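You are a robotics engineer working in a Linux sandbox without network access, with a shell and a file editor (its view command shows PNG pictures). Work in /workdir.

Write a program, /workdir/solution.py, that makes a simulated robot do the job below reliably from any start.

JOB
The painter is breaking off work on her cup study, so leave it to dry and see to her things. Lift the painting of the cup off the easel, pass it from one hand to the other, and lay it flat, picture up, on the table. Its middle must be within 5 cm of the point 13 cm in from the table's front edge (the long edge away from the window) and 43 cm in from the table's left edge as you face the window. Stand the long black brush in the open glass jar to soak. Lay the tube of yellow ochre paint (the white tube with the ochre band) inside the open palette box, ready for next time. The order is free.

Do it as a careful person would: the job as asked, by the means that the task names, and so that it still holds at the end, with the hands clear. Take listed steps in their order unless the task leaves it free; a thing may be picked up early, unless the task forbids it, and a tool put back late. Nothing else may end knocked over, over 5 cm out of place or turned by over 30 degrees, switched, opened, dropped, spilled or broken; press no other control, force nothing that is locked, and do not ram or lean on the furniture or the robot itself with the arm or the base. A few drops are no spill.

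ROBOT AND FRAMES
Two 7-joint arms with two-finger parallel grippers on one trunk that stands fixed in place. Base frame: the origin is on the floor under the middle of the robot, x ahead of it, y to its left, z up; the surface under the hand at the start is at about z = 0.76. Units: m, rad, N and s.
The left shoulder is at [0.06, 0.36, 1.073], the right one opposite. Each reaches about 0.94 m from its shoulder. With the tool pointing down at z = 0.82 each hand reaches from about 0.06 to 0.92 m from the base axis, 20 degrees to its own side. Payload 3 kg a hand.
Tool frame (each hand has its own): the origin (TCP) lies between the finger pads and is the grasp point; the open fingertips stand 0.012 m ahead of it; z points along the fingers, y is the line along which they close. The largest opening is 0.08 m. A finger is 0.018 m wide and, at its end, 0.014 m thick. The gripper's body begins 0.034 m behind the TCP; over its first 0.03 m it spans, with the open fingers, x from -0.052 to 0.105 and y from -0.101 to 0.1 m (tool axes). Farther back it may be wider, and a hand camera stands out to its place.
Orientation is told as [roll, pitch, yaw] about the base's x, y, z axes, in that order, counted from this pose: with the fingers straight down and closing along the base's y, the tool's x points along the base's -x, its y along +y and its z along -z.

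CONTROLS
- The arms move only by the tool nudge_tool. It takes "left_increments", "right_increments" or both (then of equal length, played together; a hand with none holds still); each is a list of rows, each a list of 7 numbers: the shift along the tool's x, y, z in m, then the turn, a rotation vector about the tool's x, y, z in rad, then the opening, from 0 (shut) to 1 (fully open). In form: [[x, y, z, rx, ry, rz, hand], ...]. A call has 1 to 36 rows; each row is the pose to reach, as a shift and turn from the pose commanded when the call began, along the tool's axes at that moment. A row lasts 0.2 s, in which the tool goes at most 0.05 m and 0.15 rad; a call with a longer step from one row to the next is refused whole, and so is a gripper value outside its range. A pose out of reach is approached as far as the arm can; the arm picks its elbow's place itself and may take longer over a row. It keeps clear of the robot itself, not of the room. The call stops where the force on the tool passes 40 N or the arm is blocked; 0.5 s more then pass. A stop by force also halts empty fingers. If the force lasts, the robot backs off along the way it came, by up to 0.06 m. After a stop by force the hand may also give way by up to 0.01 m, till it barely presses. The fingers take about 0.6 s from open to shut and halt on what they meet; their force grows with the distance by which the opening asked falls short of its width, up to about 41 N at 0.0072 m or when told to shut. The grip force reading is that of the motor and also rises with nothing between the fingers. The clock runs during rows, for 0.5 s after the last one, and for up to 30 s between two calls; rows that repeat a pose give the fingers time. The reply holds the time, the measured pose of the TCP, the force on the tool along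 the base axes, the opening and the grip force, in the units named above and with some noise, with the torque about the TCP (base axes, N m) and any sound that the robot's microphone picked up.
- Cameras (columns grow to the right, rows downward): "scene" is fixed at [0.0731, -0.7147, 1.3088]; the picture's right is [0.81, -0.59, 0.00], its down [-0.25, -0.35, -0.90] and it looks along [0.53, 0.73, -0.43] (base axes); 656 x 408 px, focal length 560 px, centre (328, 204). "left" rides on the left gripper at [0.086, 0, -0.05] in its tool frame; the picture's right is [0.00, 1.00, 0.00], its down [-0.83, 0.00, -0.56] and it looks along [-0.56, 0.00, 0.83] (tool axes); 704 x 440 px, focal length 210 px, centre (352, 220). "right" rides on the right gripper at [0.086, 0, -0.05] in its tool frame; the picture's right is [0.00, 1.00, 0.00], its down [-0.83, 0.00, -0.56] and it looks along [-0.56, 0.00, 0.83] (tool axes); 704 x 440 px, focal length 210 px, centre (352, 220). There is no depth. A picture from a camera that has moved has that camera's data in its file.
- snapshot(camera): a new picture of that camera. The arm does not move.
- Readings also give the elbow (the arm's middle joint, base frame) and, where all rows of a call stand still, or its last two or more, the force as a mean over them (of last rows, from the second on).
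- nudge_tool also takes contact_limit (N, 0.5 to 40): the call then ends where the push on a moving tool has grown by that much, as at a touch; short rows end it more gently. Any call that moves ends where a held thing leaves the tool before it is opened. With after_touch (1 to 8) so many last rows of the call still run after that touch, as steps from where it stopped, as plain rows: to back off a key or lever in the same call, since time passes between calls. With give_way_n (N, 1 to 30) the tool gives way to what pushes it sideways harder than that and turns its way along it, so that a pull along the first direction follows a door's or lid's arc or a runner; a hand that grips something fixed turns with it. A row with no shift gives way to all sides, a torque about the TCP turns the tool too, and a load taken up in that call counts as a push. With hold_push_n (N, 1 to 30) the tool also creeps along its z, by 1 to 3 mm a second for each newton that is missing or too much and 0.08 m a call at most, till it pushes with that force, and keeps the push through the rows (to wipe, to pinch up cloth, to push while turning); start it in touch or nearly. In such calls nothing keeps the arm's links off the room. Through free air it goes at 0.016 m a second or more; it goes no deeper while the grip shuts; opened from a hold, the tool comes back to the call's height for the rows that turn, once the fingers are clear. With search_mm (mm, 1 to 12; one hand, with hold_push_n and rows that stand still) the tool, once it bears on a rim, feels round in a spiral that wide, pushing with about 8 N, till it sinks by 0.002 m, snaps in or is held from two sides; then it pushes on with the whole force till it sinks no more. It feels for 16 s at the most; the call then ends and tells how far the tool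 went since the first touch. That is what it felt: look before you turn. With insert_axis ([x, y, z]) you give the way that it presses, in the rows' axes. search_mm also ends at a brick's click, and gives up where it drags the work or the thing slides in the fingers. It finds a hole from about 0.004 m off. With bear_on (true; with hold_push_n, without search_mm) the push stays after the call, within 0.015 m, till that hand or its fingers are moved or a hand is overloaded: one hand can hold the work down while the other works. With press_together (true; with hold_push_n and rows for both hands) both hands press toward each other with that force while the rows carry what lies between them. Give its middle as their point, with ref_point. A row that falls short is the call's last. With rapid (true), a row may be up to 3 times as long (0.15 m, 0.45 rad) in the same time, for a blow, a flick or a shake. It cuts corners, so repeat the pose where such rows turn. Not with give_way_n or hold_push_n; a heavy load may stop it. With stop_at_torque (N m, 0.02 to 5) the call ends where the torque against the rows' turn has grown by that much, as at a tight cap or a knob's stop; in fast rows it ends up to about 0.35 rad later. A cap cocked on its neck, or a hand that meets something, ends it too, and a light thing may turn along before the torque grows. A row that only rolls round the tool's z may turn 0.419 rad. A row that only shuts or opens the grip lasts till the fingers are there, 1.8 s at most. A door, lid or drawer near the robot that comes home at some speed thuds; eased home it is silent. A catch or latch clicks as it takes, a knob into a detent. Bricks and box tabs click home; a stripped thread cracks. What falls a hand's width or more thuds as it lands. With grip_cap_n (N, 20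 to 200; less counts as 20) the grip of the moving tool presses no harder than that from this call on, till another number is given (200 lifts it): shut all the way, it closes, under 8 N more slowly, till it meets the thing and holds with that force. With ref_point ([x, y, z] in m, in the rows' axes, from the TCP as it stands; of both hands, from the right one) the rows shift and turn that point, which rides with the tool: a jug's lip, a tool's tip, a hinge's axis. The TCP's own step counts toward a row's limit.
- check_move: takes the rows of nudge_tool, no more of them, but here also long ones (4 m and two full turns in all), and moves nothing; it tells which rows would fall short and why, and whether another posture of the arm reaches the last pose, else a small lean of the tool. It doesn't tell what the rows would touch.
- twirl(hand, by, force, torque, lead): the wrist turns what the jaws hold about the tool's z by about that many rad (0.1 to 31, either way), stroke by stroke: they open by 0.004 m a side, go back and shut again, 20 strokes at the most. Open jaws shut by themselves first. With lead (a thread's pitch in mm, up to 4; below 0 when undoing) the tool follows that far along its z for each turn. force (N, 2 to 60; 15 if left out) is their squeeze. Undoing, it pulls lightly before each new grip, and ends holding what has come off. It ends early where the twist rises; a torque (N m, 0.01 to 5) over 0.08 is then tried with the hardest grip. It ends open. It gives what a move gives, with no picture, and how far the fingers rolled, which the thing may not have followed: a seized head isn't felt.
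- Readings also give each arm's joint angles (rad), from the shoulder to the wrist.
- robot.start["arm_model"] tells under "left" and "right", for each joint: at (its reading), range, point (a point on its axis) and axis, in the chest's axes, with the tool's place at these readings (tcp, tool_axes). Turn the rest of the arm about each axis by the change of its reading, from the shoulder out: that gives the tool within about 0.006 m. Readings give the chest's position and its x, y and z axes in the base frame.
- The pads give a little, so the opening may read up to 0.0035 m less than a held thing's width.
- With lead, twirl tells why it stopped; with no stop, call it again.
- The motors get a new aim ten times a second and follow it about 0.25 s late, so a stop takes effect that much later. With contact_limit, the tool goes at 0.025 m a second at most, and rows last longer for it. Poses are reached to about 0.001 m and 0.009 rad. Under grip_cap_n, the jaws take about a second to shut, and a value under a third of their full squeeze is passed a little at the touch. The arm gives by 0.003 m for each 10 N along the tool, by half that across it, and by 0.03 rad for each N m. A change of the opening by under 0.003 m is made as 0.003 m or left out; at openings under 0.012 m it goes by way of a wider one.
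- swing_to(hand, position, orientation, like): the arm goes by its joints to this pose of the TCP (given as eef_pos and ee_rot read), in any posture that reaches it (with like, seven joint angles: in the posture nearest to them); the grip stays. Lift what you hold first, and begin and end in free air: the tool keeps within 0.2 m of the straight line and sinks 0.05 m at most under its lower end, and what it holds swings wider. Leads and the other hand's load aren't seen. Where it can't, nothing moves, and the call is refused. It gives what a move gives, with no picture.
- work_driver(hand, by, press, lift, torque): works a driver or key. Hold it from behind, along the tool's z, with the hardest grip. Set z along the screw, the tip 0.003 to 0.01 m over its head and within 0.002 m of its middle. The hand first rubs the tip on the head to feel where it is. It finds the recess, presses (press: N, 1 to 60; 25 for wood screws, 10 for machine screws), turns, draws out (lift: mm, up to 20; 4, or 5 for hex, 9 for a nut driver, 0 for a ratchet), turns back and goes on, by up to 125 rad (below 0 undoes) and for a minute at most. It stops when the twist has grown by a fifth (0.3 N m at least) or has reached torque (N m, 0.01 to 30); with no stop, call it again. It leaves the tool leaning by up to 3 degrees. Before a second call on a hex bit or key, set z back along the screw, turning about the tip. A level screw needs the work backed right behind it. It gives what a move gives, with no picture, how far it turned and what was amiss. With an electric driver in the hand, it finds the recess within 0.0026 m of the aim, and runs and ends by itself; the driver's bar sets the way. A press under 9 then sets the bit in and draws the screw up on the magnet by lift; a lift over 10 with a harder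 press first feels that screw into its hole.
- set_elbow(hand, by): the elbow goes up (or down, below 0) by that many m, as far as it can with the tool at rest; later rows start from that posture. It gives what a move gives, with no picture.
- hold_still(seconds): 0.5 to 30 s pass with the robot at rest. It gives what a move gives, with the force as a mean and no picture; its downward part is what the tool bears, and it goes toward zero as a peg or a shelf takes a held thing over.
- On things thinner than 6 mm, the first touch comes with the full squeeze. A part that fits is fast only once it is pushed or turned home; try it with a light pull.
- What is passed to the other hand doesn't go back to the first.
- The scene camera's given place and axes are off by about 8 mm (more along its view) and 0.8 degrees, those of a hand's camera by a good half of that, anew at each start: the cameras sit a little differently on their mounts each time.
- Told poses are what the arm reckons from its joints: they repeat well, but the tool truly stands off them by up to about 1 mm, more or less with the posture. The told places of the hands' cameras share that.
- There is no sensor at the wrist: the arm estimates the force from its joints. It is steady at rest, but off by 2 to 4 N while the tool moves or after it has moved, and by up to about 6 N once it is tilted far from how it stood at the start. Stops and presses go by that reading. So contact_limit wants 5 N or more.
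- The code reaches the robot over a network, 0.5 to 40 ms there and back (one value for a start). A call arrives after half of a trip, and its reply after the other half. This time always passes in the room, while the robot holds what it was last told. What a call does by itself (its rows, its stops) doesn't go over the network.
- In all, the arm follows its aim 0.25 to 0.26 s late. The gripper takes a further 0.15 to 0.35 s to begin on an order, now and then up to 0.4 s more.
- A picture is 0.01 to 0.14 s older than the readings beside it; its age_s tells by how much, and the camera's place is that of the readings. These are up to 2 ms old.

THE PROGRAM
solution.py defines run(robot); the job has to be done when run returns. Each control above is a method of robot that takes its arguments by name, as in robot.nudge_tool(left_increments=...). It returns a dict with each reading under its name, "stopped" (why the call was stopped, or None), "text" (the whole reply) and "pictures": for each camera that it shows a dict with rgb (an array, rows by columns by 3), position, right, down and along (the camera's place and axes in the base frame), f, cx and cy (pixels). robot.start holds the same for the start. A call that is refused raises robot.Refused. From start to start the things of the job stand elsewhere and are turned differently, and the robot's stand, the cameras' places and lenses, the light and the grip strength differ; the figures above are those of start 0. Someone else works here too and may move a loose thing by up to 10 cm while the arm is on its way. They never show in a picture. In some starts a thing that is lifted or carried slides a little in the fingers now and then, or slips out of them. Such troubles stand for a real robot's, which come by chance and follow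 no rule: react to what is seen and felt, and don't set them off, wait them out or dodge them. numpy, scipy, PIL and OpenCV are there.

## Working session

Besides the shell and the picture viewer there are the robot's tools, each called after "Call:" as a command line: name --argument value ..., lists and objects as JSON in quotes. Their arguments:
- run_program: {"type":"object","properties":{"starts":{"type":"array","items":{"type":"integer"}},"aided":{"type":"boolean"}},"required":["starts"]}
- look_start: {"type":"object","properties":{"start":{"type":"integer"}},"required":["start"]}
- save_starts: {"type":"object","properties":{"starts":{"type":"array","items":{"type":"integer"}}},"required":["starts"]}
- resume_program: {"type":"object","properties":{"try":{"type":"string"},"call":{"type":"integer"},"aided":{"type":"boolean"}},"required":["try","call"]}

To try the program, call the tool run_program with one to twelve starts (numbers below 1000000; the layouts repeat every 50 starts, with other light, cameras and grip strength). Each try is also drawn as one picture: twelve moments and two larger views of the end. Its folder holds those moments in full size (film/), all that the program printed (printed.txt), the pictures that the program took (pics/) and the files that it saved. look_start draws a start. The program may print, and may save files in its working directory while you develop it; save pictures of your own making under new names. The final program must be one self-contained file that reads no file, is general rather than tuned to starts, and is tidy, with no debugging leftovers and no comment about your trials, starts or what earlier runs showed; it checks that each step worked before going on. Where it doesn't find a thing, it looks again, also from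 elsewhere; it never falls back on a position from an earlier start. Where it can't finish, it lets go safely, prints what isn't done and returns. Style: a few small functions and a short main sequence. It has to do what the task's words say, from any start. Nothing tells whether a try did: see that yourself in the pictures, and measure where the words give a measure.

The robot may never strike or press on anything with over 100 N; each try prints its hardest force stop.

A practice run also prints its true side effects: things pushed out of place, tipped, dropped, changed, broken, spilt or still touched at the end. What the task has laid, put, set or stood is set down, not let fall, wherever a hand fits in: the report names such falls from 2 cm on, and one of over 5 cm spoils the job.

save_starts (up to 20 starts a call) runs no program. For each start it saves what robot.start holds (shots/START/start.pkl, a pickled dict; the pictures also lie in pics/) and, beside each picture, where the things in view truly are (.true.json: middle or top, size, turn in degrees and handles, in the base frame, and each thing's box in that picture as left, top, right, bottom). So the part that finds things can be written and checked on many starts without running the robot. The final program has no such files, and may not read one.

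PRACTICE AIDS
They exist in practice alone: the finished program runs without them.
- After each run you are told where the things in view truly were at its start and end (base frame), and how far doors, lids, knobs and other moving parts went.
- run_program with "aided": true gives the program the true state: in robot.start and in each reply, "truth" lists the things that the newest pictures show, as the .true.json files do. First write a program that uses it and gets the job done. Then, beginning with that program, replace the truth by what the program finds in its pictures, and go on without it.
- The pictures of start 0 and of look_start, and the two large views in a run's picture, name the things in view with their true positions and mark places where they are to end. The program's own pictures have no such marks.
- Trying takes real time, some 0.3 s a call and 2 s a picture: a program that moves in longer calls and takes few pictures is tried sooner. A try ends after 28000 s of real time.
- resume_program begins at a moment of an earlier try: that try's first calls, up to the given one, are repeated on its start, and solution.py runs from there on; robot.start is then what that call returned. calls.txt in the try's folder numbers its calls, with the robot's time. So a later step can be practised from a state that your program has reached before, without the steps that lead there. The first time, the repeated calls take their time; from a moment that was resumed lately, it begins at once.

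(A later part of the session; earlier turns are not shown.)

Call:
run_program --starts '[5026,5078,5130,5181,5232,5283,5334,5385,5401,5457,5512,5594]'

```text
start 5026: the program ran to its end; ended at 330 s after 228 calls; force stops 0; side effects: none; picture: runs/040_start5026/film.png
truly, at the start (base frame, m): cup painting middle [0.768, 0.073, 0.86], turned -74.0 degrees; table front edge top [0.38, -0.2, 0.76], turned -90.0 degrees; long black flat brush middle [0.424, -0.21, 0.764], turned -92.0 degrees; wash jar top [0.53, 0.373, 0.764], turned 74.0 degrees; tube of yellow ochre paint middle [0.85, -0.327, 0.767], turned -90.0 degrees; palette top [0.645, -0.263, 0.764], turned -91.0 degrees; palette box middle [0.645, -0.263, 0.777], turned -91.0 degrees; black paint rag middle [0.642, 0.057, 0.766], its own corners [[0.547, 0.184, 0.761], [0.58, -0.051, 0.762], [0.745, -0.055, 0.761], [0.705, 0.146, 0.77]], 71% lying open; remote number nine key middle [0.57, -0.084, 0.78], slid to -0.0 (shut 0.0, open 0.001); eraser middle [0.535, 0.25, 0.766], turned -80.0 degrees; remote number six key middle [0.585, -0.084, 0.78], slid to -0.0 (shut 0.0, open 0.001); remote number zero key middle [0.555, -0.071, 0.78], slid to -0.0 (shut 0.0, open 0.001); remote number three key middle [0.6, -0.084, 0.78], slid to -0.0 (shut 0.0, open 0.001); remote number eight key middle [0.57, -0.071, 0.78], slid to -0.0 (shut 0.0, open 0.001); table easel middle [0.774, 0.075, 0.842], turned -74.0 degrees; remote number five key middle [0.585, -0.071, 0.78], slid to -0.0 (shut 0.0, open 0.001)
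truly, at the end (base frame, m): cup painting middle [0.384, 0.193, 0.762], turned -90.0 degrees; table front edge top [0.38, -0.2, 0.76], turned -90.0 degrees; long black flat brush middle [0.556, 0.338, 0.898], turned 127.0 degrees; wash jar top [0.53, 0.373, 0.764], turned 74.0 degrees; tube of yellow ochre paint middle [0.612, -0.288, 0.777], turned -90.0 degrees; palette top [0.645, -0.263, 0.764], turned -91.0 degrees; can of picture varnish middle [0.535, 0.585, 0.834], turned -90.0 degrees; brush wash jar middle [0.53, 0.373, 0.806], turned 74.0 degrees; eraser middle [0.535, 0.25, 0.766], turned -80.0 degrees; work lamp head middle [0.746, -0.653, 1.246], turned to -35.0 degrees (shut -35.0, open 0.0); blank canvas panel middle [0.675, 0.44, 0.762], turned -88.0 degrees
truly, parts that move: remote number nine key slides from 0 (shut) to 1 (open) mm: -0 at the start, -0 to -0 on the way, -0 at the end; remote number six key slides from 0 (shut) to 1 (open) mm: -0 at the start, -0 to -0 on the way, -0 at the end; remote number zero key slides from 0 (shut) to 1 (open) mm: -0 at the start, -0 to -0 on the way, -0 at the end; remote number three key slides from 0 (shut) to 1 (open) mm: -0 at the start, -0 to -0 on the way, -0 at the end; remote number eight key slides from 0 (shut) to 1 (open) mm: -0 at the start, -0 to -0 on the way, -0 at the end; remote number five key slides from 0 (shut) to 1 (open) mm: -0 at the start, -0 to -0 on the way, -0 at the end; blob of yellow ochre paint slides from 0 (shut) to 2 (open) mm: -0 at the start, -0 to -0 on the way, -0 at the end; blob of brown paint slides from 0 (shut) to 2 (open) mm: -0 at the start, -0 to -0 on the way, -0 at the end

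start 5078: the program ran to its end; ended at 330 s after 229 calls; force stops 0; side effects: none; picture: runs/040_start5078/film.png
truly, at the start (base frame, m): cup painting middle [0.768, 0.173, 0.86], turned -74.0 degrees; table front edge top [0.38, -0.1, 0.76], turned -90.0 degrees; long black flat brush middle [0.413, -0.228, 0.764], turned -65.0 degrees; wash jar top [0.514, 0.492, 0.764], turned 111.0 degrees; tube of yellow ochre paint middle [0.85, -0.227, 0.767], turned -90.0 degrees; palette top [0.686, -0.2, 0.764], turned 91.0 degrees; blob of violet paint middle [0.597, -0.302, 0.774], slid to -0.0 (shut 0.0, open 0.002); blob of orange paint middle [0.606, -0.259, 0.776], slid to -0.0 (shut 0.0, open 0.002); blob of white paint middle [0.597, -0.225, 0.775], slid to -0.0 (shut 0.0, open 0.002); blob of blue paint middle [0.627, -0.337, 0.774], slid to -0.0 (shut 0.0, open 0.002); blob of crimson paint middle [0.615, -0.231, 0.772], slid to -0.0 (shut 0.0, open 0.002); blob of brown paint middle [0.677, -0.336, 0.773], slid to -0.0 (shut 0.0, open 0.002); palette box middle [0.686, -0.2, 0.778], turned 91.0 degrees; eraser middle [0.535, 0.35, 0.766], turned -80.0 degrees; blob of yellow ochre paint middle [0.622, -0.14, 0.774], slid to -0.0 (shut 0.0, open 0.002); red round brush middle [0.673, -0.404, 0.763], turned -1.0 degrees
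truly, at the end (base frame, m): cup painting middle [0.384, 0.297, 0.762], turned -90.0 degrees; table front edge top [0.38, -0.1, 0.76], turned -90.0 degrees; long black flat brush middle [0.547, 0.464, 0.898], turned 143.0 degrees; wash jar top [0.514, 0.492, 0.764], turned 111.0 degrees; tube of yellow ochre paint middle [0.722, -0.174, 0.777], turned -93.0 degrees; palette top [0.686, -0.2, 0.764], turned 91.0 degrees; brush wash jar middle [0.514, 0.492, 0.806], turned 111.0 degrees; varnish spray button middle [0.535, 0.685, 0.917], slid to -0.0 (shut 0.0, open 0.003); eraser middle [0.535, 0.35, 0.766], turned -80.0 degrees; can of picture varnish middle [0.535, 0.685, 0.834], turned -90.0 degrees; work lamp head middle [0.746, -0.553, 1.246], turned to -35.0 degrees (shut -35.0, open 0.0); tube box lid middle [0.635, -0.75, 0.805], turned to -0.0 degrees (shut 0.0, open 105.0); blank canvas panel middle [0.675, 0.54, 0.762], turned -88.0 degrees
truly, parts that move: blob of violet paint slides from 0 (shut) to 2 (open) mm: -0 at the start, -0 to -0 on the way, -0 at the end; blob of orange paint slides from 0 (shut) to 2 (open) mm: -0 at the start, -0 to -0 on the way, -0 at the end; blob of white paint slides from 0 (shut) to 2 (open) mm: -0 at the start, -0 to -0 on the way, -0 at the end; blob of blue paint slides from 0 (shut) to 2 (open) mm: -0 at the start, -0 to -0 on the way, -0 at the end; blob of crimson paint slides from 0 (shut) to 2 (open) mm: -0 at the start, -0 to -0 on the way, -0 at the end; blob of brown paint slides from 0 (shut) to 2 (open) mm: -0 at the start, -0 to -0 on the way, -0 at the end; blob of yellow ochre paint slides from 0 (shut) to 2 (open) mm: -0 at the start, -0 to -0 on the way, -0 at the end; varnish spray button slides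 from 0 (shut) to 3 (open) mm: -0 at the start, -0 to -0 on the way, -0 at the end

start 5130: the program ran to its end; ended at 325 s after 227 calls; force stops 0; side effects: none; picture: runs/040_start5130/film.png
truly, at the start (base frame, m): cup painting middle [0.768, 0.172, 0.86], turned -74.0 degrees; table front edge top [0.38, -0.1, 0.76], turned -90.0 degrees; long black flat brush middle [0.35, -0.27, 0.764], turned 133.0 degrees; wash jar top [0.614, 0.347, 0.764], turned -159.0 degrees; tube of yellow ochre paint middle [0.85, -0.227, 0.767], turned -90.0 degrees; palette top [0.617, -0.208, 0.764], turned 91.0 degrees; blob of brown paint middle [0.606, -0.344, 0.773], slid to -0.0 (shut 0.0, open 0.002); blob of blue paint middle [0.557, -0.345, 0.774], slid to -0.0 (shut 0.0, open 0.002); blob of violet paint middle [0.526, -0.309, 0.774], slid to -0.0 (shut 0.0, open 0.002); blob of orange paint middle [0.537, -0.266, 0.776], slid to -0.0 (shut 0.0, open 0.002); eraser middle [0.535, 0.35, 0.766], turned -80.0 degrees; blob of crimson paint middle [0.545, -0.239, 0.772], slid to -0.0 (shut 0.0, open 0.002); brush wash jar middle [0.614, 0.347, 0.806], turned -159.0 degrees; blob of white paint middle [0.527, -0.232, 0.775], slid to -0.0 (shut 0.0, open 0.002); red round brush middle [0.673, -0.404, 0.763], turned -2.0 degrees; palette box middle [0.617, -0.208, 0.777], turned 91.0 degrees
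truly, at the end (base frame, m): cup painting middle [0.382, 0.3, 0.762], turned -90.0 degrees; table front edge top [0.38, -0.1, 0.76], turned -90.0 degrees; long black flat brush middle [0.643, 0.314, 0.897], turned 129.0 degrees; wash jar top [0.614, 0.347, 0.764], turned -159.0 degrees; tube of yellow ochre paint middle [0.654, -0.181, 0.777], turned -91.0 degrees; palette top [0.617, -0.208, 0.764], turned 91.0 degrees; eraser middle [0.535, 0.35, 0.766], turned -80.0 degrees; brush wash jar middle [0.614, 0.347, 0.806], turned -159.0 degrees; work lamp head middle [0.746, -0.553, 1.246], turned to -35.0 degrees (shut -35.0, open 0.0); tube box lid middle [0.634, -0.75, 0.805], turned to -0.0 degrees (shut 0.0, open 105.0); blank canvas panel middle [0.675, 0.54, 0.762], turned -88.0 degrees
truly, parts that move: blob of brown paint slides from 0 (shut) to 2 (open) mm: -0 at the start, -0 to -0 on the way, -0 at the end; blob of blue paint slides from 0 (shut) to 2 (open) mm: -0 at the start, -0 to -0 on the way, -0 at the end; blob of violet paint slides from 0 (shut) to 2 (open) mm: -0 at the start, -0 to -0 on the way, -0 at the end; blob of orange paint slides from 0 (shut) to 2 (open) mm: -0 at the start, -0 to -0 on the way, -0 at the end; blob of crimson paint slides from 0 (shut) to 2 (open) mm: -0 at the start, -0 to -0 on the way, -0 at the end; blob of white paint slides from 0 (shut) to 2 (open) mm: -0 at the start, -0 to -0 on the way, -0 at the end; blob of yellow ochre paint slides from 0 (shut) to 2 (open) mm: -0 at the start, -0 to -0 on the way, -0 at the end; tube box lid turns from 0 (shut) to 105 (open) degrees: -0 at the start, -0 to -0 on the way, -0 at the end

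start 5181: the program ran to its end; ended at 323 s after 226 calls; force stops 0; side effects: none; picture: runs/040_start5181/film.png
truly, at the start (base frame, m): cup painting middle [0.768, 0.172, 0.86], turned -74.0 degrees; table front edge top [0.38, -0.1, 0.76], turned -90.0 degrees; long black flat brush middle [0.437, -0.067, 0.764], turned 69.0 degrees; wash jar top [0.693, 0.364, 0.764], turned -79.0 degrees; tube of yellow ochre paint middle [0.85, -0.227, 0.767], turned -90.0 degrees; palette top [0.645, -0.163, 0.764], turned -91.0 degrees; varnish spray button middle [0.535, 0.685, 0.917], slid to -0.0 (shut 0.0, open 0.003); can of picture varnish middle [0.535, 0.685, 0.834], turned -90.0 degrees; palette box middle [0.645, -0.163, 0.777], turned -91.0 degrees; blob of crimson paint middle [0.717, -0.134, 0.772], slid to -0.0 (shut 0.0, open 0.002); blob of orange paint middle [0.726, -0.107, 0.776], slid to -0.0 (shut 0.0, open 0.002); blob of yellow ochre paint middle [0.706, -0.225, 0.773], slid to -0.0 (shut 0.0, open 0.002); blob of brown paint middle [0.659, -0.027, 0.773], slid to -0.0 (shut 0.0, open 0.002); blob of white paint middle [0.735, -0.142, 0.775], slid to -0.0 (shut 0.0, open 0.002); remote number three key middle [0.6, 0.016, 0.78], slid to -0.0 (shut 0.0, open 0.001); remote number six key middle [0.585, 0.016, 0.78], slid to -0.0 (shut 0.0, open 0.001)
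truly, at the end (base frame, m): cup painting middle [0.383, 0.298, 0.762], turned -90.0 degrees; table front edge top [0.38, -0.1, 0.76], turned -90.0 degrees; long black flat brush middle [0.721, 0.33, 0.897], turned 129.0 degrees; wash jar top [0.693, 0.364, 0.764], turned -79.0 degrees; tube of yellow ochre paint middle [0.611, -0.186, 0.777], turned -90.0 degrees; palette top [0.645, -0.163, 0.764], turned -91.0 degrees; varnish spray button middle [0.535, 0.685, 0.917], slid to -0.0 (shut 0.0, open 0.003); eraser middle [0.535, 0.35, 0.766], turned -80.0 degrees; can of picture varnish middle [0.535, 0.685, 0.834], turned -90.0 degrees; work lamp head middle [0.746, -0.553, 1.246], turned to -35.0 degrees (shut -35.0, open 0.0); brush wash jar middle [0.693, 0.364, 0.806], turned -79.0 degrees; tube box lid middle [0.634, -0.75, 0.805], turned to -0.0 degrees (shut 0.0, open 105.0); blank canvas panel middle [0.675, 0.54, 0.762], turned -88.0 degrees
truly, parts that move: varnish spray button slides from 0 (shut) to 3 (open) mm: -0 at the start, -0 to -0 on the way, -0 at the end; blob of crimson paint slides from 0 (shut) to 2 (open) mm: -0 at the start, -0 to -0 on the way, -0 at the end; blob of orange paint slides from 0 (shut) to 2 (open) mm: -0 at the start, -0 to -0 on the way, -0 at the end; blob of yellow ochre paint slides from 0 (shut) to 2 (open) mm: -0 at the start, -0 to -0 on the way, -0 at the end; blob of brown paint slides from 0 (shut) to 2 (open) mm: -0 at the start, -0 to -0 on the way, -0 at the end; blob of white paint slides from 0 (shut) to 2 (open) mm: -0 at the start, -0 to -0 on the way, -0 at the end; remote number three key slides from 0 (shut) to 1 (open) mm: -0 at the start, -0 to -0 on the way, -0 at the end; remote number six key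 slides from 0 (shut) to 1 (open) mm: -0 at the start, -0 to -0 on the way, -0 at the end

start 5232: the program ran to its end; ended at 316 s after 226 calls; force stops 0; side effects: none; picture: runs/040_start5232/film.png
truly, at the start (base frame, m): cup painting middle [0.768, 0.072, 0.86], turned -74.0 degrees; table front edge top [0.38, -0.2, 0.76], turned -90.0 degrees; long black flat brush middle [0.349, -0.326, 0.764], turned -120.0 degrees; wash jar top [0.614, 0.273, 0.764], turned 165.0 degrees; tube of yellow ochre paint middle [0.85, -0.327, 0.767], turned -90.0 degrees; palette top [0.633, -0.321, 0.764], turned -87.0 degrees; varnish spray button middle [0.535, 0.585, 0.917], slid to -0.0 (shut 0.0, open 0.003); can of picture varnish middle [0.535, 0.585, 0.834], turned -90.0 degrees; palette box middle [0.633, -0.321, 0.777], turned -87.0 degrees; blob of brown paint middle [0.638, -0.185, 0.773], slid to -0.0 (shut 0.0, open 0.002); blob of crimson paint middle [0.703, -0.288, 0.772], slid to -0.0 (shut 0.0, open 0.002); blob of yellow ochre paint middle [0.699, -0.379, 0.773], slid to -0.0 (shut 0.0, open 0.002); blob of orange paint middle [0.711, -0.26, 0.776], slid to -0.0 (shut 0.0, open 0.002); blob of white paint middle [0.721, -0.294, 0.775], slid to -0.0 (shut 0.0, open 0.002); blob of blue paint middle [0.687, -0.182, 0.774], slid to -0.0 (shut 0.0, open 0.002); blank canvas panel middle [0.675, 0.44, 0.762], turned -88.0 degrees
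truly, at the end (base frame, m): cup painting middle [0.384, 0.199, 0.762], turned -90.0 degrees; table front edge top [0.38, -0.2, 0.76], turned -90.0 degrees; long black flat brush middle [0.638, 0.236, 0.897], turned 121.0 degrees; wash jar top [0.614, 0.273, 0.764], turned 165.0 degrees; tube of yellow ochre paint middle [0.601, -0.349, 0.777], turned -90.0 degrees; palette top [0.633, -0.321, 0.764], turned -87.0 degrees; can of picture varnish middle [0.535, 0.585, 0.834], turned -90.0 degrees; brush wash jar middle [0.614, 0.273, 0.806], turned 165.0 degrees; eraser middle [0.535, 0.25, 0.766], turned -80.0 degrees; work lamp head middle [0.746, -0.653, 1.246], turned to -35.0 degrees (shut -35.0, open 0.0); blank canvas panel middle [0.675, 0.44, 0.762], turned -88.0 degrees; cap of the yellow ochre paint tube middle [0.601, -0.399, 0.783], turned -90.0 degrees
truly, parts that move: varnish spray button slides from 0 (shut) to 3 (open) mm: -0 at the start, -0 to -0 on the way, -0 at the end; blob of brown paint slides from 0 (shut) to 2 (open) mm: -0 at the start, -0 to -0 on the way, -0 at the end; blob of crimson paint slides from 0 (shut) to 2 (open) mm: -0 at the start, -0 to -0 on the way, -0 at the end; blob of yellow ochre paint slides from 0 (shut) to 2 (open) mm: -0 at the start, -0 to -0 on the way, -0 at the end; blob of orange paint slides from 0 (shut) to 2 (open) mm: -0 at the start, -0 to -0 on the way, -0 at the end; blob of white paint slides from 0 (shut) to 2 (open) mm: -0 at the start, -0 to -0 on the way, -0 at the end; blob of blue paint slides from 0 (shut) to 2 (open) mm: -0 at the start, -0 to -0 on the way, -0 at the end; blob of violet paint slides from 0 (shut) to 2 (open) mm: -0 at the start, -0 to -0 on the way, -0 at the end

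start 5283: the program ran to its end; ended at 372 s after 258 calls; force stops 0; side effects: none; picture: runs/040_start5283/film.png
truly, at the start (base frame, m): cup painting middle [0.768, 0.123, 0.86], turned -74.0 degrees; table front edge top [0.38, -0.15, 0.76], turned -90.0 degrees; long black flat brush middle [0.387, -0.346, 0.764], turned 94.0 degrees; wash jar top [0.609, 0.297, 0.764], turned -80.0 degrees; tube of yellow ochre paint middle [0.85, -0.277, 0.767], turned -90.0 degrees; palette top [0.645, -0.213, 0.764], turned -91.0 degrees; palette box middle [0.645, -0.213, 0.777], turned -91.0 degrees; blob of yellow ochre paint middle [0.706, -0.275, 0.773], slid to -0.0 (shut 0.0, open 0.002); blob of yellow paint middle [0.713, -0.335, 0.773], slid to -0.0 (shut 0.0, open 0.002); brush wash jar middle [0.609, 0.297, 0.806], turned -80.0 degrees; blob of crimson paint middle [0.717, -0.184, 0.772], slid to -0.0 (shut 0.0, open 0.002); blob of white paint middle [0.735, -0.191, 0.775], slid to -0.0 (shut 0.0, open 0.002); red round brush middle [0.673, -0.454, 0.763], turned -1.0 degrees; eraser middle [0.535, 0.3, 0.766], turned -80.0 degrees; blob of orange paint middle [0.726, -0.157, 0.776], slid to -0.0 (shut 0.0, open 0.002); black paint rag middle [0.642, 0.107, 0.766], its own corners [[0.547, 0.234, 0.761], [0.58, -0.001, 0.762], [0.745, -0.005, 0.761], [0.705, 0.196, 0.77]], 71% lying open
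truly, at the end (base frame, m): cup painting middle [0.383, 0.246, 0.762], turned -90.0 degrees; table front edge top [0.38, -0.15, 0.76], turned -90.0 degrees; long black flat brush middle [0.637, 0.264, 0.898], turned 129.0 degrees; wash jar top [0.609, 0.297, 0.764], turned -80.0 degrees; tube of yellow ochre paint middle [0.613, -0.238, 0.777], turned -90.0 degrees; palette top [0.645, -0.213, 0.764], turned -91.0 degrees; varnish spray button middle [0.535, 0.635, 0.917], slid to -0.0 (shut 0.0, open 0.003); can of picture varnish middle [0.535, 0.635, 0.834], turned -90.0 degrees; eraser middle [0.535, 0.3, 0.766], turned -80.0 degrees; brush wash jar middle [0.609, 0.297, 0.806], turned -80.0 degrees; work lamp head middle [0.746, -0.603, 1.246], turned to -35.0 degrees (shut -35.0, open 0.0); blank canvas panel middle [0.675, 0.49, 0.762], turned -88.0 degrees; tube box lid middle [0.635, -0.8, 0.805], turned to -0.0 degrees (shut 0.0, open 105.0)
truly, parts that move: blob of yellow ochre paint slides from 0 (shut) to 2 (open) mm: -0 at the start, -0 to -0 on the way, -0 at the end; blob of yellow paint slides from 0 (shut) to 2 (open) mm: -0 at the start, -0 to -0 on the way, -0 at the end; blob of crimson paint slides from 0 (shut) to 2 (open) mm: -0 at the start, -0 to -0 on the way, -0 at the end; blob of white paint slides from 0 (shut) to 2 (open) mm: -0 at the start, -0 to -0 on the way, -0 at the end; blob of orange paint slides from 0 (shut) to 2 (open) mm: -0 at the start, -0 to -0 on the way, -0 at the end; varnish spray button slides from 0 (shut) to 3 (open) mm: -0 at the start, -0 to -0 on the way, -0 at the end; blob of brown paint slides from 0 (shut) to 2 (open) mm: -0 at the start, -0 to -0 on the way, -0 at the end; tube box lid turns from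 0 (shut) to 105 (open) degrees: -0 at the start, -0 to -0 on the way, -0 at the end

start 5334: the program ran to its end; ended at 321 s after 226 calls; force stops 0; side effects: none; picture: runs/040_start5334/film.png
truly, at the start (base frame, m): cup painting middle [0.768, 0.122, 0.86], turned -74.0 degrees; table front edge top [0.38, -0.15, 0.76], turned -90.0 degrees; long black flat brush middle [0.384, -0.167, 0.764], turned -89.0 degrees; wash jar top [0.63, 0.33, 0.764], turned -90.0 degrees; tube of yellow ochre paint middle [0.85, -0.277, 0.767], turned -90.0 degrees; palette top [0.662, -0.255, 0.764], turned -82.0 degrees; brush wash jar middle [0.63, 0.33, 0.806], turned -90.0 degrees; eraser middle [0.535, 0.3, 0.766], turned -80.0 degrees; palette box middle [0.662, -0.255, 0.777], turned -82.0 degrees; blob of brown paint middle [0.655, -0.119, 0.773], slid to -0.0 (shut 0.0, open 0.002); remote number zero key middle [0.555, -0.021, 0.78], slid to -0.0 (shut 0.0, open 0.001); blob of blue paint middle [0.705, -0.112, 0.774], slid to -0.0 (shut 0.0, open 0.002); blob of crimson paint middle [0.729, -0.216, 0.772], slid to -0.0 (shut 0.0, open 0.002); television remote middle [0.619, -0.021, 0.77], turned -90.0 degrees; blob of orange paint middle [0.734, -0.188, 0.776], slid to -0.0 (shut 0.0, open 0.002); black paint rag middle [0.642, 0.107, 0.766], its own corners [[0.547, 0.234, 0.761], [0.58, -0.001, 0.762], [0.745, -0.005, 0.761], [0.705, 0.195, 0.77]], 71% lying open
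truly, at the end (base frame, m): cup painting middle [0.382, 0.247, 0.762], turned -90.0 degrees; table front edge top [0.38, -0.15, 0.76], turned -90.0 degrees; long black flat brush middle [0.657, 0.296, 0.897], turned 129.0 degrees; wash jar top [0.63, 0.33, 0.764], turned -90.0 degrees; tube of yellow ochre paint middle [0.633, -0.284, 0.777], turned -89.0 degrees; palette top [0.662, -0.255, 0.764], turned -82.0 degrees; eraser middle [0.535, 0.3, 0.766], turned -80.0 degrees; brush wash jar middle [0.63, 0.33, 0.806], turned -90.0 degrees; work lamp head middle [0.746, -0.603, 1.246], turned to -35.0 degrees (shut -35.0, open 0.0); blank canvas panel middle [0.675, 0.49, 0.762], turned -88.0 degrees
truly, parts that move: blob of brown paint slides from 0 (shut) to 2 (open) mm: -0 at the start, -0 to -0 on the way, -0 at the end; remote number zero key slides from 0 (shut) to 1 (open) mm: -0 at the start, -0 to -0 on the way, -0 at the end; blob of blue paint slides from 0 (shut) to 2 (open) mm: -0 at the start, -0 to -0 on the way, -0 at the end; blob of crimson paint slides from 0 (shut) to 2 (open) mm: -0 at the start, -0 to -0 on the way, -0 at the end; blob of orange paint slides from 0 (shut) to 2 (open) mm: -0 at the start, -0 to -0 on the way, -0 at the end; blob of white paint slides from 0 (shut) to 2 (open) mm: -0 at the start, -0 to -0 on the way, -0 at the end; blob of violet paint slides from 0 (shut) to 2 (open) mm: -0 at the start, -0 to -0 on the way, -0 at the end; tube box lid turns from 0 (shut) to 105 (open) degrees: -0 at the start, -0 to -0 on the way, -0 at the end

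start 5385: the program ran to its end; ended at 332 s after 227 calls; force stops 0; side effects: none; picture: runs/040_start5385/film.png
truly, at the start (base frame, m): cup painting middle [0.768, 0.172, 0.86], turned -74.0 degrees; table front edge top [0.38, -0.1, 0.76], turned -90.0 degrees; long black flat brush middle [0.436, -0.177, 0.764], turned 102.0 degrees; wash jar top [0.63, 0.38, 0.764], turned -90.0 degrees; tube of yellow ochre paint middle [0.85, -0.227, 0.767], turned -90.0 degrees; palette top [0.645, -0.163, 0.764], turned -91.0 degrees; palette box middle [0.645, -0.163, 0.777], turned -91.0 degrees; black paint rag middle [0.642, 0.157, 0.766], its own corners [[0.547, 0.284, 0.761], [0.58, 0.049, 0.762], [0.745, 0.045, 0.761], [0.705, 0.245, 0.77]], 71% lying open; blob of yellow ochre paint middle [0.706, -0.225, 0.773], slid to -0.0 (shut 0.0, open 0.002); brush wash jar middle [0.63, 0.38, 0.806], turned -90.0 degrees; remote number zero key middle [0.555, 0.029, 0.78], slid to -0.0 (shut 0.0, open 0.001); table easel middle [0.774, 0.175, 0.842], turned -74.0 degrees; eraser middle [0.535, 0.35, 0.766], turned -80.0 degrees; blob of yellow paint middle [0.713, -0.286, 0.773], slid to -0.0 (shut 0.0, open 0.002); blob of crimson paint middle [0.717, -0.134, 0.772], slid to -0.0 (shut 0.0, open 0.002); blob of brown paint middle [0.659, -0.027, 0.773], slid to -0.0 (shut 0.0, open 0.002)
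truly, at the end (base frame, m): cup painting middle [0.382, 0.298, 0.762], turned -90.0 degrees; table front edge top [0.38, -0.1, 0.76], turned -90.0 degrees; long black flat brush middle [0.662, 0.35, 0.897], turned 137.0 degrees; wash jar top [0.63, 0.38, 0.764], turned -90.0 degrees; tube of yellow ochre paint middle [0.612, -0.186, 0.777], turned -93.0 degrees; palette top [0.645, -0.163, 0.764], turned -91.0 degrees; eraser middle [0.535, 0.35, 0.766], turned -80.0 degrees; brush wash jar middle [0.63, 0.38, 0.806], turned -90.0 degrees; can of picture varnish middle [0.535, 0.685, 0.834], turned -90.0 degrees; work lamp head middle [0.746, -0.553, 1.246], turned to -35.0 degrees (shut -35.0, open 0.0); tube box lid middle [0.634, -0.75, 0.805], turned to -0.0 degrees (shut 0.0, open 105.0); blank canvas panel middle [0.675, 0.54, 0.762], turned -88.0 degrees
truly, parts that move: blob of yellow ochre paint slides from 0 (shut) to 2 (open) mm: -0 at the start, -0 to -0 on the way, -0 at the end; remote number zero key slides from 0 (shut) to 1 (open) mm: -0 at the start, -0 to -0 on the way, -0 at the end; blob of yellow paint slides from 0 (shut) to 2 (open) mm: -0 at the start, -0 to -0 on the way, -0 at the end; blob of crimson paint slides from 0 (shut) to 2 (open) mm: -0 at the start, -0 to -0 on the way, -0 at the end; blob of brown paint slides from 0 (shut) to 2 (open) mm: -0 at the start, -0 to -0 on the way, -0 at the end; blob of white paint slides from 0 (shut) to 2 (open) mm: -0 at the start, -0 to -0 on the way, -0 at the end; blob of orange paint slides from 0 (shut) to 2 (open) mm: -0 at the start, -0 to -0 on the way, -0 at the end; tube box lid turns from 0 (shut) to 105 (open) degrees: -0 at the start, -0 to -0 on the way, -0 at the end

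start 5401: the program ran to its end; ended at 331 s after 227 calls; force stops 0; side effects: none; picture: runs/040_start5401/film.png
truly, at the start (base frame, m): cup painting middle [0.818, 0.073, 0.86], turned -74.0 degrees; table front edge top [0.43, -0.2, 0.76], turned -90.0 degrees; long black flat brush middle [0.429, -0.355, 0.764], turned -127.0 degrees; wash jar top [0.576, 0.442, 0.764], turned -33.0 degrees; tube of yellow ochre paint middle [0.9, -0.327, 0.767], turned -90.0 degrees; palette top [0.695, -0.263, 0.764], turned -91.0 degrees; eraser middle [0.585, 0.25, 0.766], turned -80.0 degrees; black paint rag middle [0.692, 0.057, 0.766], its own corners [[0.597, 0.184, 0.761], [0.63, -0.051, 0.762], [0.795, -0.055, 0.761], [0.755, 0.146, 0.77]], 71% lying open; brush wash jar middle [0.576, 0.442, 0.806], turned -33.0 degrees; palette box middle [0.695, -0.263, 0.777], turned -91.0 degrees; table easel middle [0.824, 0.075, 0.842], turned -74.0 degrees; blob of brown paint middle [0.709, -0.127, 0.773], slid to -0.0 (shut 0.0, open 0.002); television remote middle [0.669, -0.071, 0.77], turned -90.0 degrees; blank canvas panel middle [0.725, 0.44, 0.762], turned -88.0 degrees; blob of yellow ochre paint middle [0.756, -0.325, 0.773], slid to -0.0 (shut 0.0, open 0.002); blob of crimson paint middle [0.767, -0.234, 0.772], slid to -0.0 (shut 0.0, open 0.002)
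truly, at the end (base frame, m): cup painting middle [0.429, 0.194, 0.762], turned -89.0 degrees; table front edge top [0.43, -0.2, 0.76], turned -90.0 degrees; long black flat brush middle [0.61, 0.413, 0.897], turned 137.0 degrees; wash jar top [0.576, 0.442, 0.764], turned -33.0 degrees; tube of yellow ochre paint middle [0.649, -0.279, 0.777], turned -34.0 degrees; palette top [0.692, -0.263, 0.764], turned -91.0 degrees; brush wash jar middle [0.576, 0.442, 0.806], turned -33.0 degrees; can of picture varnish middle [0.585, 0.585, 0.834], turned -90.0 degrees; eraser middle [0.585, 0.25, 0.766], turned -80.0 degrees
truly, parts that move: blob of brown paint slides from 0 (shut) to 2 (open) mm: -0 at the start, -0 to -0 on the way, -0 at the end; blob of yellow ochre paint slides from 0 (shut) to 2 (open) mm: -0 at the start, -0 to -0 on the way, -0 at the end; blob of crimson paint slides from 0 (shut) to 2 (open) mm: -0 at the start, -0 to -0 on the way, -0 at the end; blob of orange paint slides from 0 (shut) to 2 (open) mm: -0 at the start, -0 to -0 on the way, -0 at the end; blob of blue paint slides from 0 (shut) to 2 (open) mm: -0 at the start, -0 to -0 on the way, -0 at the end; varnish spray button slides from 0 (shut) to 3 (open) mm: -0 at the start, -0 to -0 on the way, -0 at the end; blob of violet paint slides from 0 (shut) to 2 (open) mm: -0 at the start, -0 to -0 on the way, -0 at the end; blob of white paint slides from 0 (shut) to 2 (open) mm: -0 at the start, -0 to -0 on the way, -0 at the end

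start 5457: the program ran to its end; ended at 329 s after 227 calls; force stops 0; side effects: none; picture: runs/040_start5457/film.png
truly, at the start (base frame, m): cup painting middle [0.768, 0.122, 0.86], turned -74.0 degrees; table front edge top [0.38, -0.15, 0.76], turned -90.0 degrees; long black flat brush middle [0.378, -0.163, 0.764], turned -59.0 degrees; wash jar top [0.63, 0.33, 0.764], turned -90.0 degrees; tube of yellow ochre paint middle [0.85, -0.277, 0.767], turned -90.0 degrees; palette top [0.674, -0.249, 0.764], turned -94.0 degrees; brush wash jar middle [0.63, 0.33, 0.806], turned -90.0 degrees; black paint rag middle [0.642, 0.107, 0.766], its own corners [[0.547, 0.234, 0.761], [0.58, -0.001, 0.762], [0.745, -0.005, 0.761], [0.705, 0.195, 0.77]], 71% lying open; table easel middle [0.774, 0.125, 0.842], turned -74.0 degrees; eraser middle [0.535, 0.3, 0.766], turned -80.0 degrees; palette box middle [0.674, -0.249, 0.778], turned -94.0 degrees; remote number one key middle [0.6, -0.008, 0.78], slid to -0.0 (shut 0.0, open 0.001); remote number four key middle [0.585, -0.008, 0.78], slid to -0.0 (shut 0.0, open 0.001); remote number seven key middle [0.57, -0.008, 0.78], slid to -0.0 (shut 0.0, open 0.001); remote volume down key middle [0.635, -0.01, 0.78], slid to -0.0 (shut 0.0, open 0.001); remote volume up key middle [0.644, -0.01, 0.78], slid to -0.0 (shut 0.0, open 0.001)
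truly, at the end (base frame, m): cup painting middle [0.383, 0.245, 0.762], turned -91.0 degrees; table front edge top [0.38, -0.15, 0.76], turned -90.0 degrees; long black flat brush middle [0.653, 0.292, 0.898], turned 123.0 degrees; wash jar top [0.63, 0.33, 0.764], turned -90.0 degrees; tube of yellow ochre paint middle [0.639, -0.272, 0.777], turned -90.0 degrees; palette top [0.674, -0.249, 0.764], turned -94.0 degrees; eraser middle [0.535, 0.3, 0.766], turned -80.0 degrees; brush wash jar middle [0.63, 0.33, 0.806], turned -90.0 degrees; work lamp head middle [0.746, -0.603, 1.246], turned to -35.0 degrees (shut -35.0, open 0.0); blank canvas panel middle [0.675, 0.49, 0.762], turned -88.0 degrees
truly, parts that move: remote number one key slides from 0 (shut) to 1 (open) mm: -0 at the start, -0 to -0 on the way, -0 at the end; remote number four key slides from 0 (shut) to 1 (open) mm: -0 at the start, -0 to -0 on the way, -0 at the end; remote number seven key slides from 0 (shut) to 1 (open) mm: -0 at the start, -0 to -0 on the way, -0 at the end; remote volume down key slides from 0 (shut) to 1 (open) mm: -0 at the start, -0 to -0 on the way, -0 at the end; remote volume up key slides from 0 (shut) to 1 (open) mm: -0 at the start, -0 to -0 on the way, -0 at the end; blob of brown paint slides from 0 (shut) to 2 (open) mm: -0 at the start, -0 to -0 on the way, -0 at the end; blob of yellow ochre paint slides from 0 (shut) to 2 (open) mm: -0 at the start, -0 to -0 on the way, -0 at the end; blob of crimson paint slides from 0 (shut) to 2 (open) mm: -0 at the start, -0 to -0 on the way, -0 at the end

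start 5512: the program ran to its end; ended at 327 s after 226 calls; force stops 0; side effects: none; picture: runs/040_start5512/film.png
truly, at the start (base frame, m): cup painting middle [0.768, 0.123, 0.86], turned -74.0 degrees; table front edge top [0.38, -0.15, 0.76], turned -90.0 degrees; long black flat brush middle [0.368, -0.157, 0.764], turned -140.0 degrees; wash jar top [0.676, 0.325, 0.764], turned 96.0 degrees; tube of yellow ochre paint middle [0.85, -0.277, 0.767], turned -90.0 degrees; palette top [0.645, -0.213, 0.764], turned -91.0 degrees; eraser middle [0.535, 0.3, 0.766], turned -80.0 degrees; black paint rag middle [0.642, 0.107, 0.766], its own corners [[0.547, 0.234, 0.761], [0.58, -0.001, 0.762], [0.745, -0.005, 0.761], [0.705, 0.196, 0.77]], 71% lying open; brush wash jar middle [0.676, 0.325, 0.806], turned 96.0 degrees; remote number seven key middle [0.57, -0.008, 0.78], slid to -0.0 (shut 0.0, open 0.001); remote number four key middle [0.585, -0.008, 0.78], slid to -0.0 (shut 0.0, open 0.001); remote number one key middle [0.6, -0.008, 0.78], slid to -0.0 (shut 0.0, open 0.001); remote number zero key middle [0.555, -0.021, 0.78], slid to -0.0 (shut 0.0, open 0.001); remote number eight key middle [0.57, -0.021, 0.78], slid to -0.0 (shut 0.0, open 0.001); table easel middle [0.774, 0.125, 0.842], turned -74.0 degrees; remote number five key middle [0.585, -0.021, 0.78], slid to -0.0 (shut 0.0, open 0.001)
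truly, at the end (base frame, m): cup painting middle [0.383, 0.247, 0.762], turned -90.0 degrees; table front edge top [0.38, -0.15, 0.76], turned -90.0 degrees; long black flat brush middle [0.706, 0.293, 0.898], turned 133.0 degrees; wash jar top [0.676, 0.325, 0.764], turned 96.0 degrees; tube of yellow ochre paint middle [0.61, -0.237, 0.777], turned -90.0 degrees; palette top [0.645, -0.213, 0.764], turned -91.0 degrees; can of picture varnish middle [0.535, 0.635, 0.834], turned -90.0 degrees; eraser middle [0.535, 0.3, 0.766], turned -80.0 degrees; work lamp head middle [0.746, -0.603, 1.246], turned to -35.0 degrees (shut -35.0, open 0.0); brush wash jar middle [0.676, 0.325, 0.806], turned 96.0 degrees; blank canvas panel middle [0.675, 0.49, 0.762], turned -88.0 degrees
truly, parts that move: remote number seven key slides from 0 (shut) to 1 (open) mm: -0 at the start, -0 to -0 on the way, -0 at the end; remote number four key slides from 0 (shut) to 1 (open) mm: -0 at the start, -0 to -0 on the way, -0 at the end; remote number one key slides from 0 (shut) to 1 (open) mm: -0 at the start, -0 to -0 on the way, -0 at the end; remote number zero key slides from 0 (shut) to 1 (open) mm: -0 at the start, -0 to -0 on the way, -0 at the end; remote number eight key slides from 0 (shut) to 1 (open) mm: -0 at the start, -0 to -0 on the way, -0 at the end; remote number five key slides from 0 (shut) to 1 (open) mm: -0 at the start, -0 to -0 on the way, -0 at the end; blob of yellow paint slides from 0 (shut) to 2 (open) mm: -0 at the start, -0 to -0 on the way, -0 at the end; blob of yellow ochre paint slides from 0 (shut) to 2 (open) mm: -0 at the start, -0 to -0 on the way, -0 at the end

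start 5594: the program ran to its end; ended at 329 s after 226 calls; force stops 0; side effects: none; picture: runs/040_start5594/film.png
truly, at the start (base frame, m): cup painting middle [0.818, 0.123, 0.86], turned -74.0 degrees; table front edge top [0.43, -0.15, 0.76], turned -90.0 degrees; long black flat brush middle [0.474, -0.336, 0.764], turned -119.0 degrees; wash jar top [0.56, 0.44, 0.764], turned 21.0 degrees; tube of yellow ochre paint middle [0.9, -0.277, 0.767], turned -90.0 degrees; palette top [0.695, -0.213, 0.764], turned -91.0 degrees; eraser middle [0.585, 0.3, 0.766], turned -80.0 degrees; brush wash jar middle [0.56, 0.44, 0.806], turned 21.0 degrees; black paint rag middle [0.692, 0.107, 0.766], its own corners [[0.597, 0.234, 0.761], [0.63, -0.001, 0.762], [0.795, -0.005, 0.761], [0.755, 0.196, 0.77]], 71% lying open; table easel middle [0.824, 0.125, 0.842], turned -74.0 degrees; blank canvas panel middle [0.725, 0.49, 0.762], turned -88.0 degrees; palette box middle [0.695, -0.213, 0.777], turned -91.0 degrees; remote number nine key middle [0.62, -0.034, 0.78], slid to -0.0 (shut 0.0, open 0.001); remote number zero key middle [0.605, -0.021, 0.78], slid to -0.0 (shut 0.0, open 0.001); remote number six key middle [0.635, -0.034, 0.78], slid to -0.0 (shut 0.0, open 0.001); remote number eight key middle [0.62, -0.021, 0.78], slid to -0.0 (shut 0.0, open 0.001)
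truly, at the end (base frame, m): cup painting middle [0.43, 0.247, 0.762], turned -90.0 degrees; table front edge top [0.43, -0.15, 0.76], turned -90.0 degrees; long black flat brush middle [0.593, 0.411, 0.897], turned 139.0 degrees; wash jar top [0.56, 0.44, 0.764], turned 21.0 degrees; tube of yellow ochre paint middle [0.668, -0.228, 0.777], turned -130.0 degrees; palette top [0.695, -0.213, 0.764], turned -91.0 degrees; brush wash jar middle [0.56, 0.44, 0.806], turned 21.0 degrees; can of picture varnish middle [0.585, 0.635, 0.834], turned -90.0 degrees; eraser middle [0.585, 0.3, 0.766], turned -80.0 degrees
truly, parts that move: remote number nine key slides from 0 (shut) to 1 (open) mm: -0 at the start, -0 to -0 on the way, -0 at the end; remote number zero key slides from 0 (shut) to 1 (open) mm: -0 at the start, -0 to -0 on the way, -0 at the end; remote number six key slides from 0 (shut) to 1 (open) mm: -0 at the start, -0 to -0 on the way, -0 at the end; remote number eight key slides from 0 (shut) to 1 (open) mm: -0 at the start, -0 to -0 on the way, -0 at the end; remote number three key slides from 0 (shut) to 1 (open) mm: -0 at the start, -0 to -0 on the way, -0 at the end; remote number five key slides from 0 (shut) to 1 (open) mm: -0 at the start, -0 to -0 on the way, -0 at the end; remote number seven key slides from 0 (shut) to 1 (open) mm: -0 at the start, -0 to -0 on the way, -0 at the end; varnish spray button slides from 0 (shut) to 3 (open) mm: -0 at the start, -0 to -0 on the way, -0 at the end
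```

```bash
cd /workdir; for d in runs/040_*; do echo "== $d: printed: [$(cat $d/printed.txt 2>/dev/null)]"; done; ls runs/040_start5401 runs/040_start5401/film
```

```text
== runs/040_start5026: printed: []
== runs/040_start5078: printed: []
== runs/040_start5130: printed: []
== runs/040_start5181: printed: []
== runs/040_start5232: printed: []
== runs/040_start5283: printed: []
== runs/040_start5334: printed: []
== runs/040_start5385: printed: []
== runs/040_start5401: printed: []
== runs/040_start5457: printed: []
== runs/040_start5512: printed: []
== runs/040_start5594: printed: []
runs/040_start5401:
calls.txt
film
film.png
pics
printed.txt
solution.py

runs/040_start5401/film:
00_0s.png
01_18s.png
02_43s.png
03_69s.png
04_90s.png
05_110s.png
06_138s.png
07_163s.png
08_193s.png
09_228s.png
10_286s.png
11_331s.png
```

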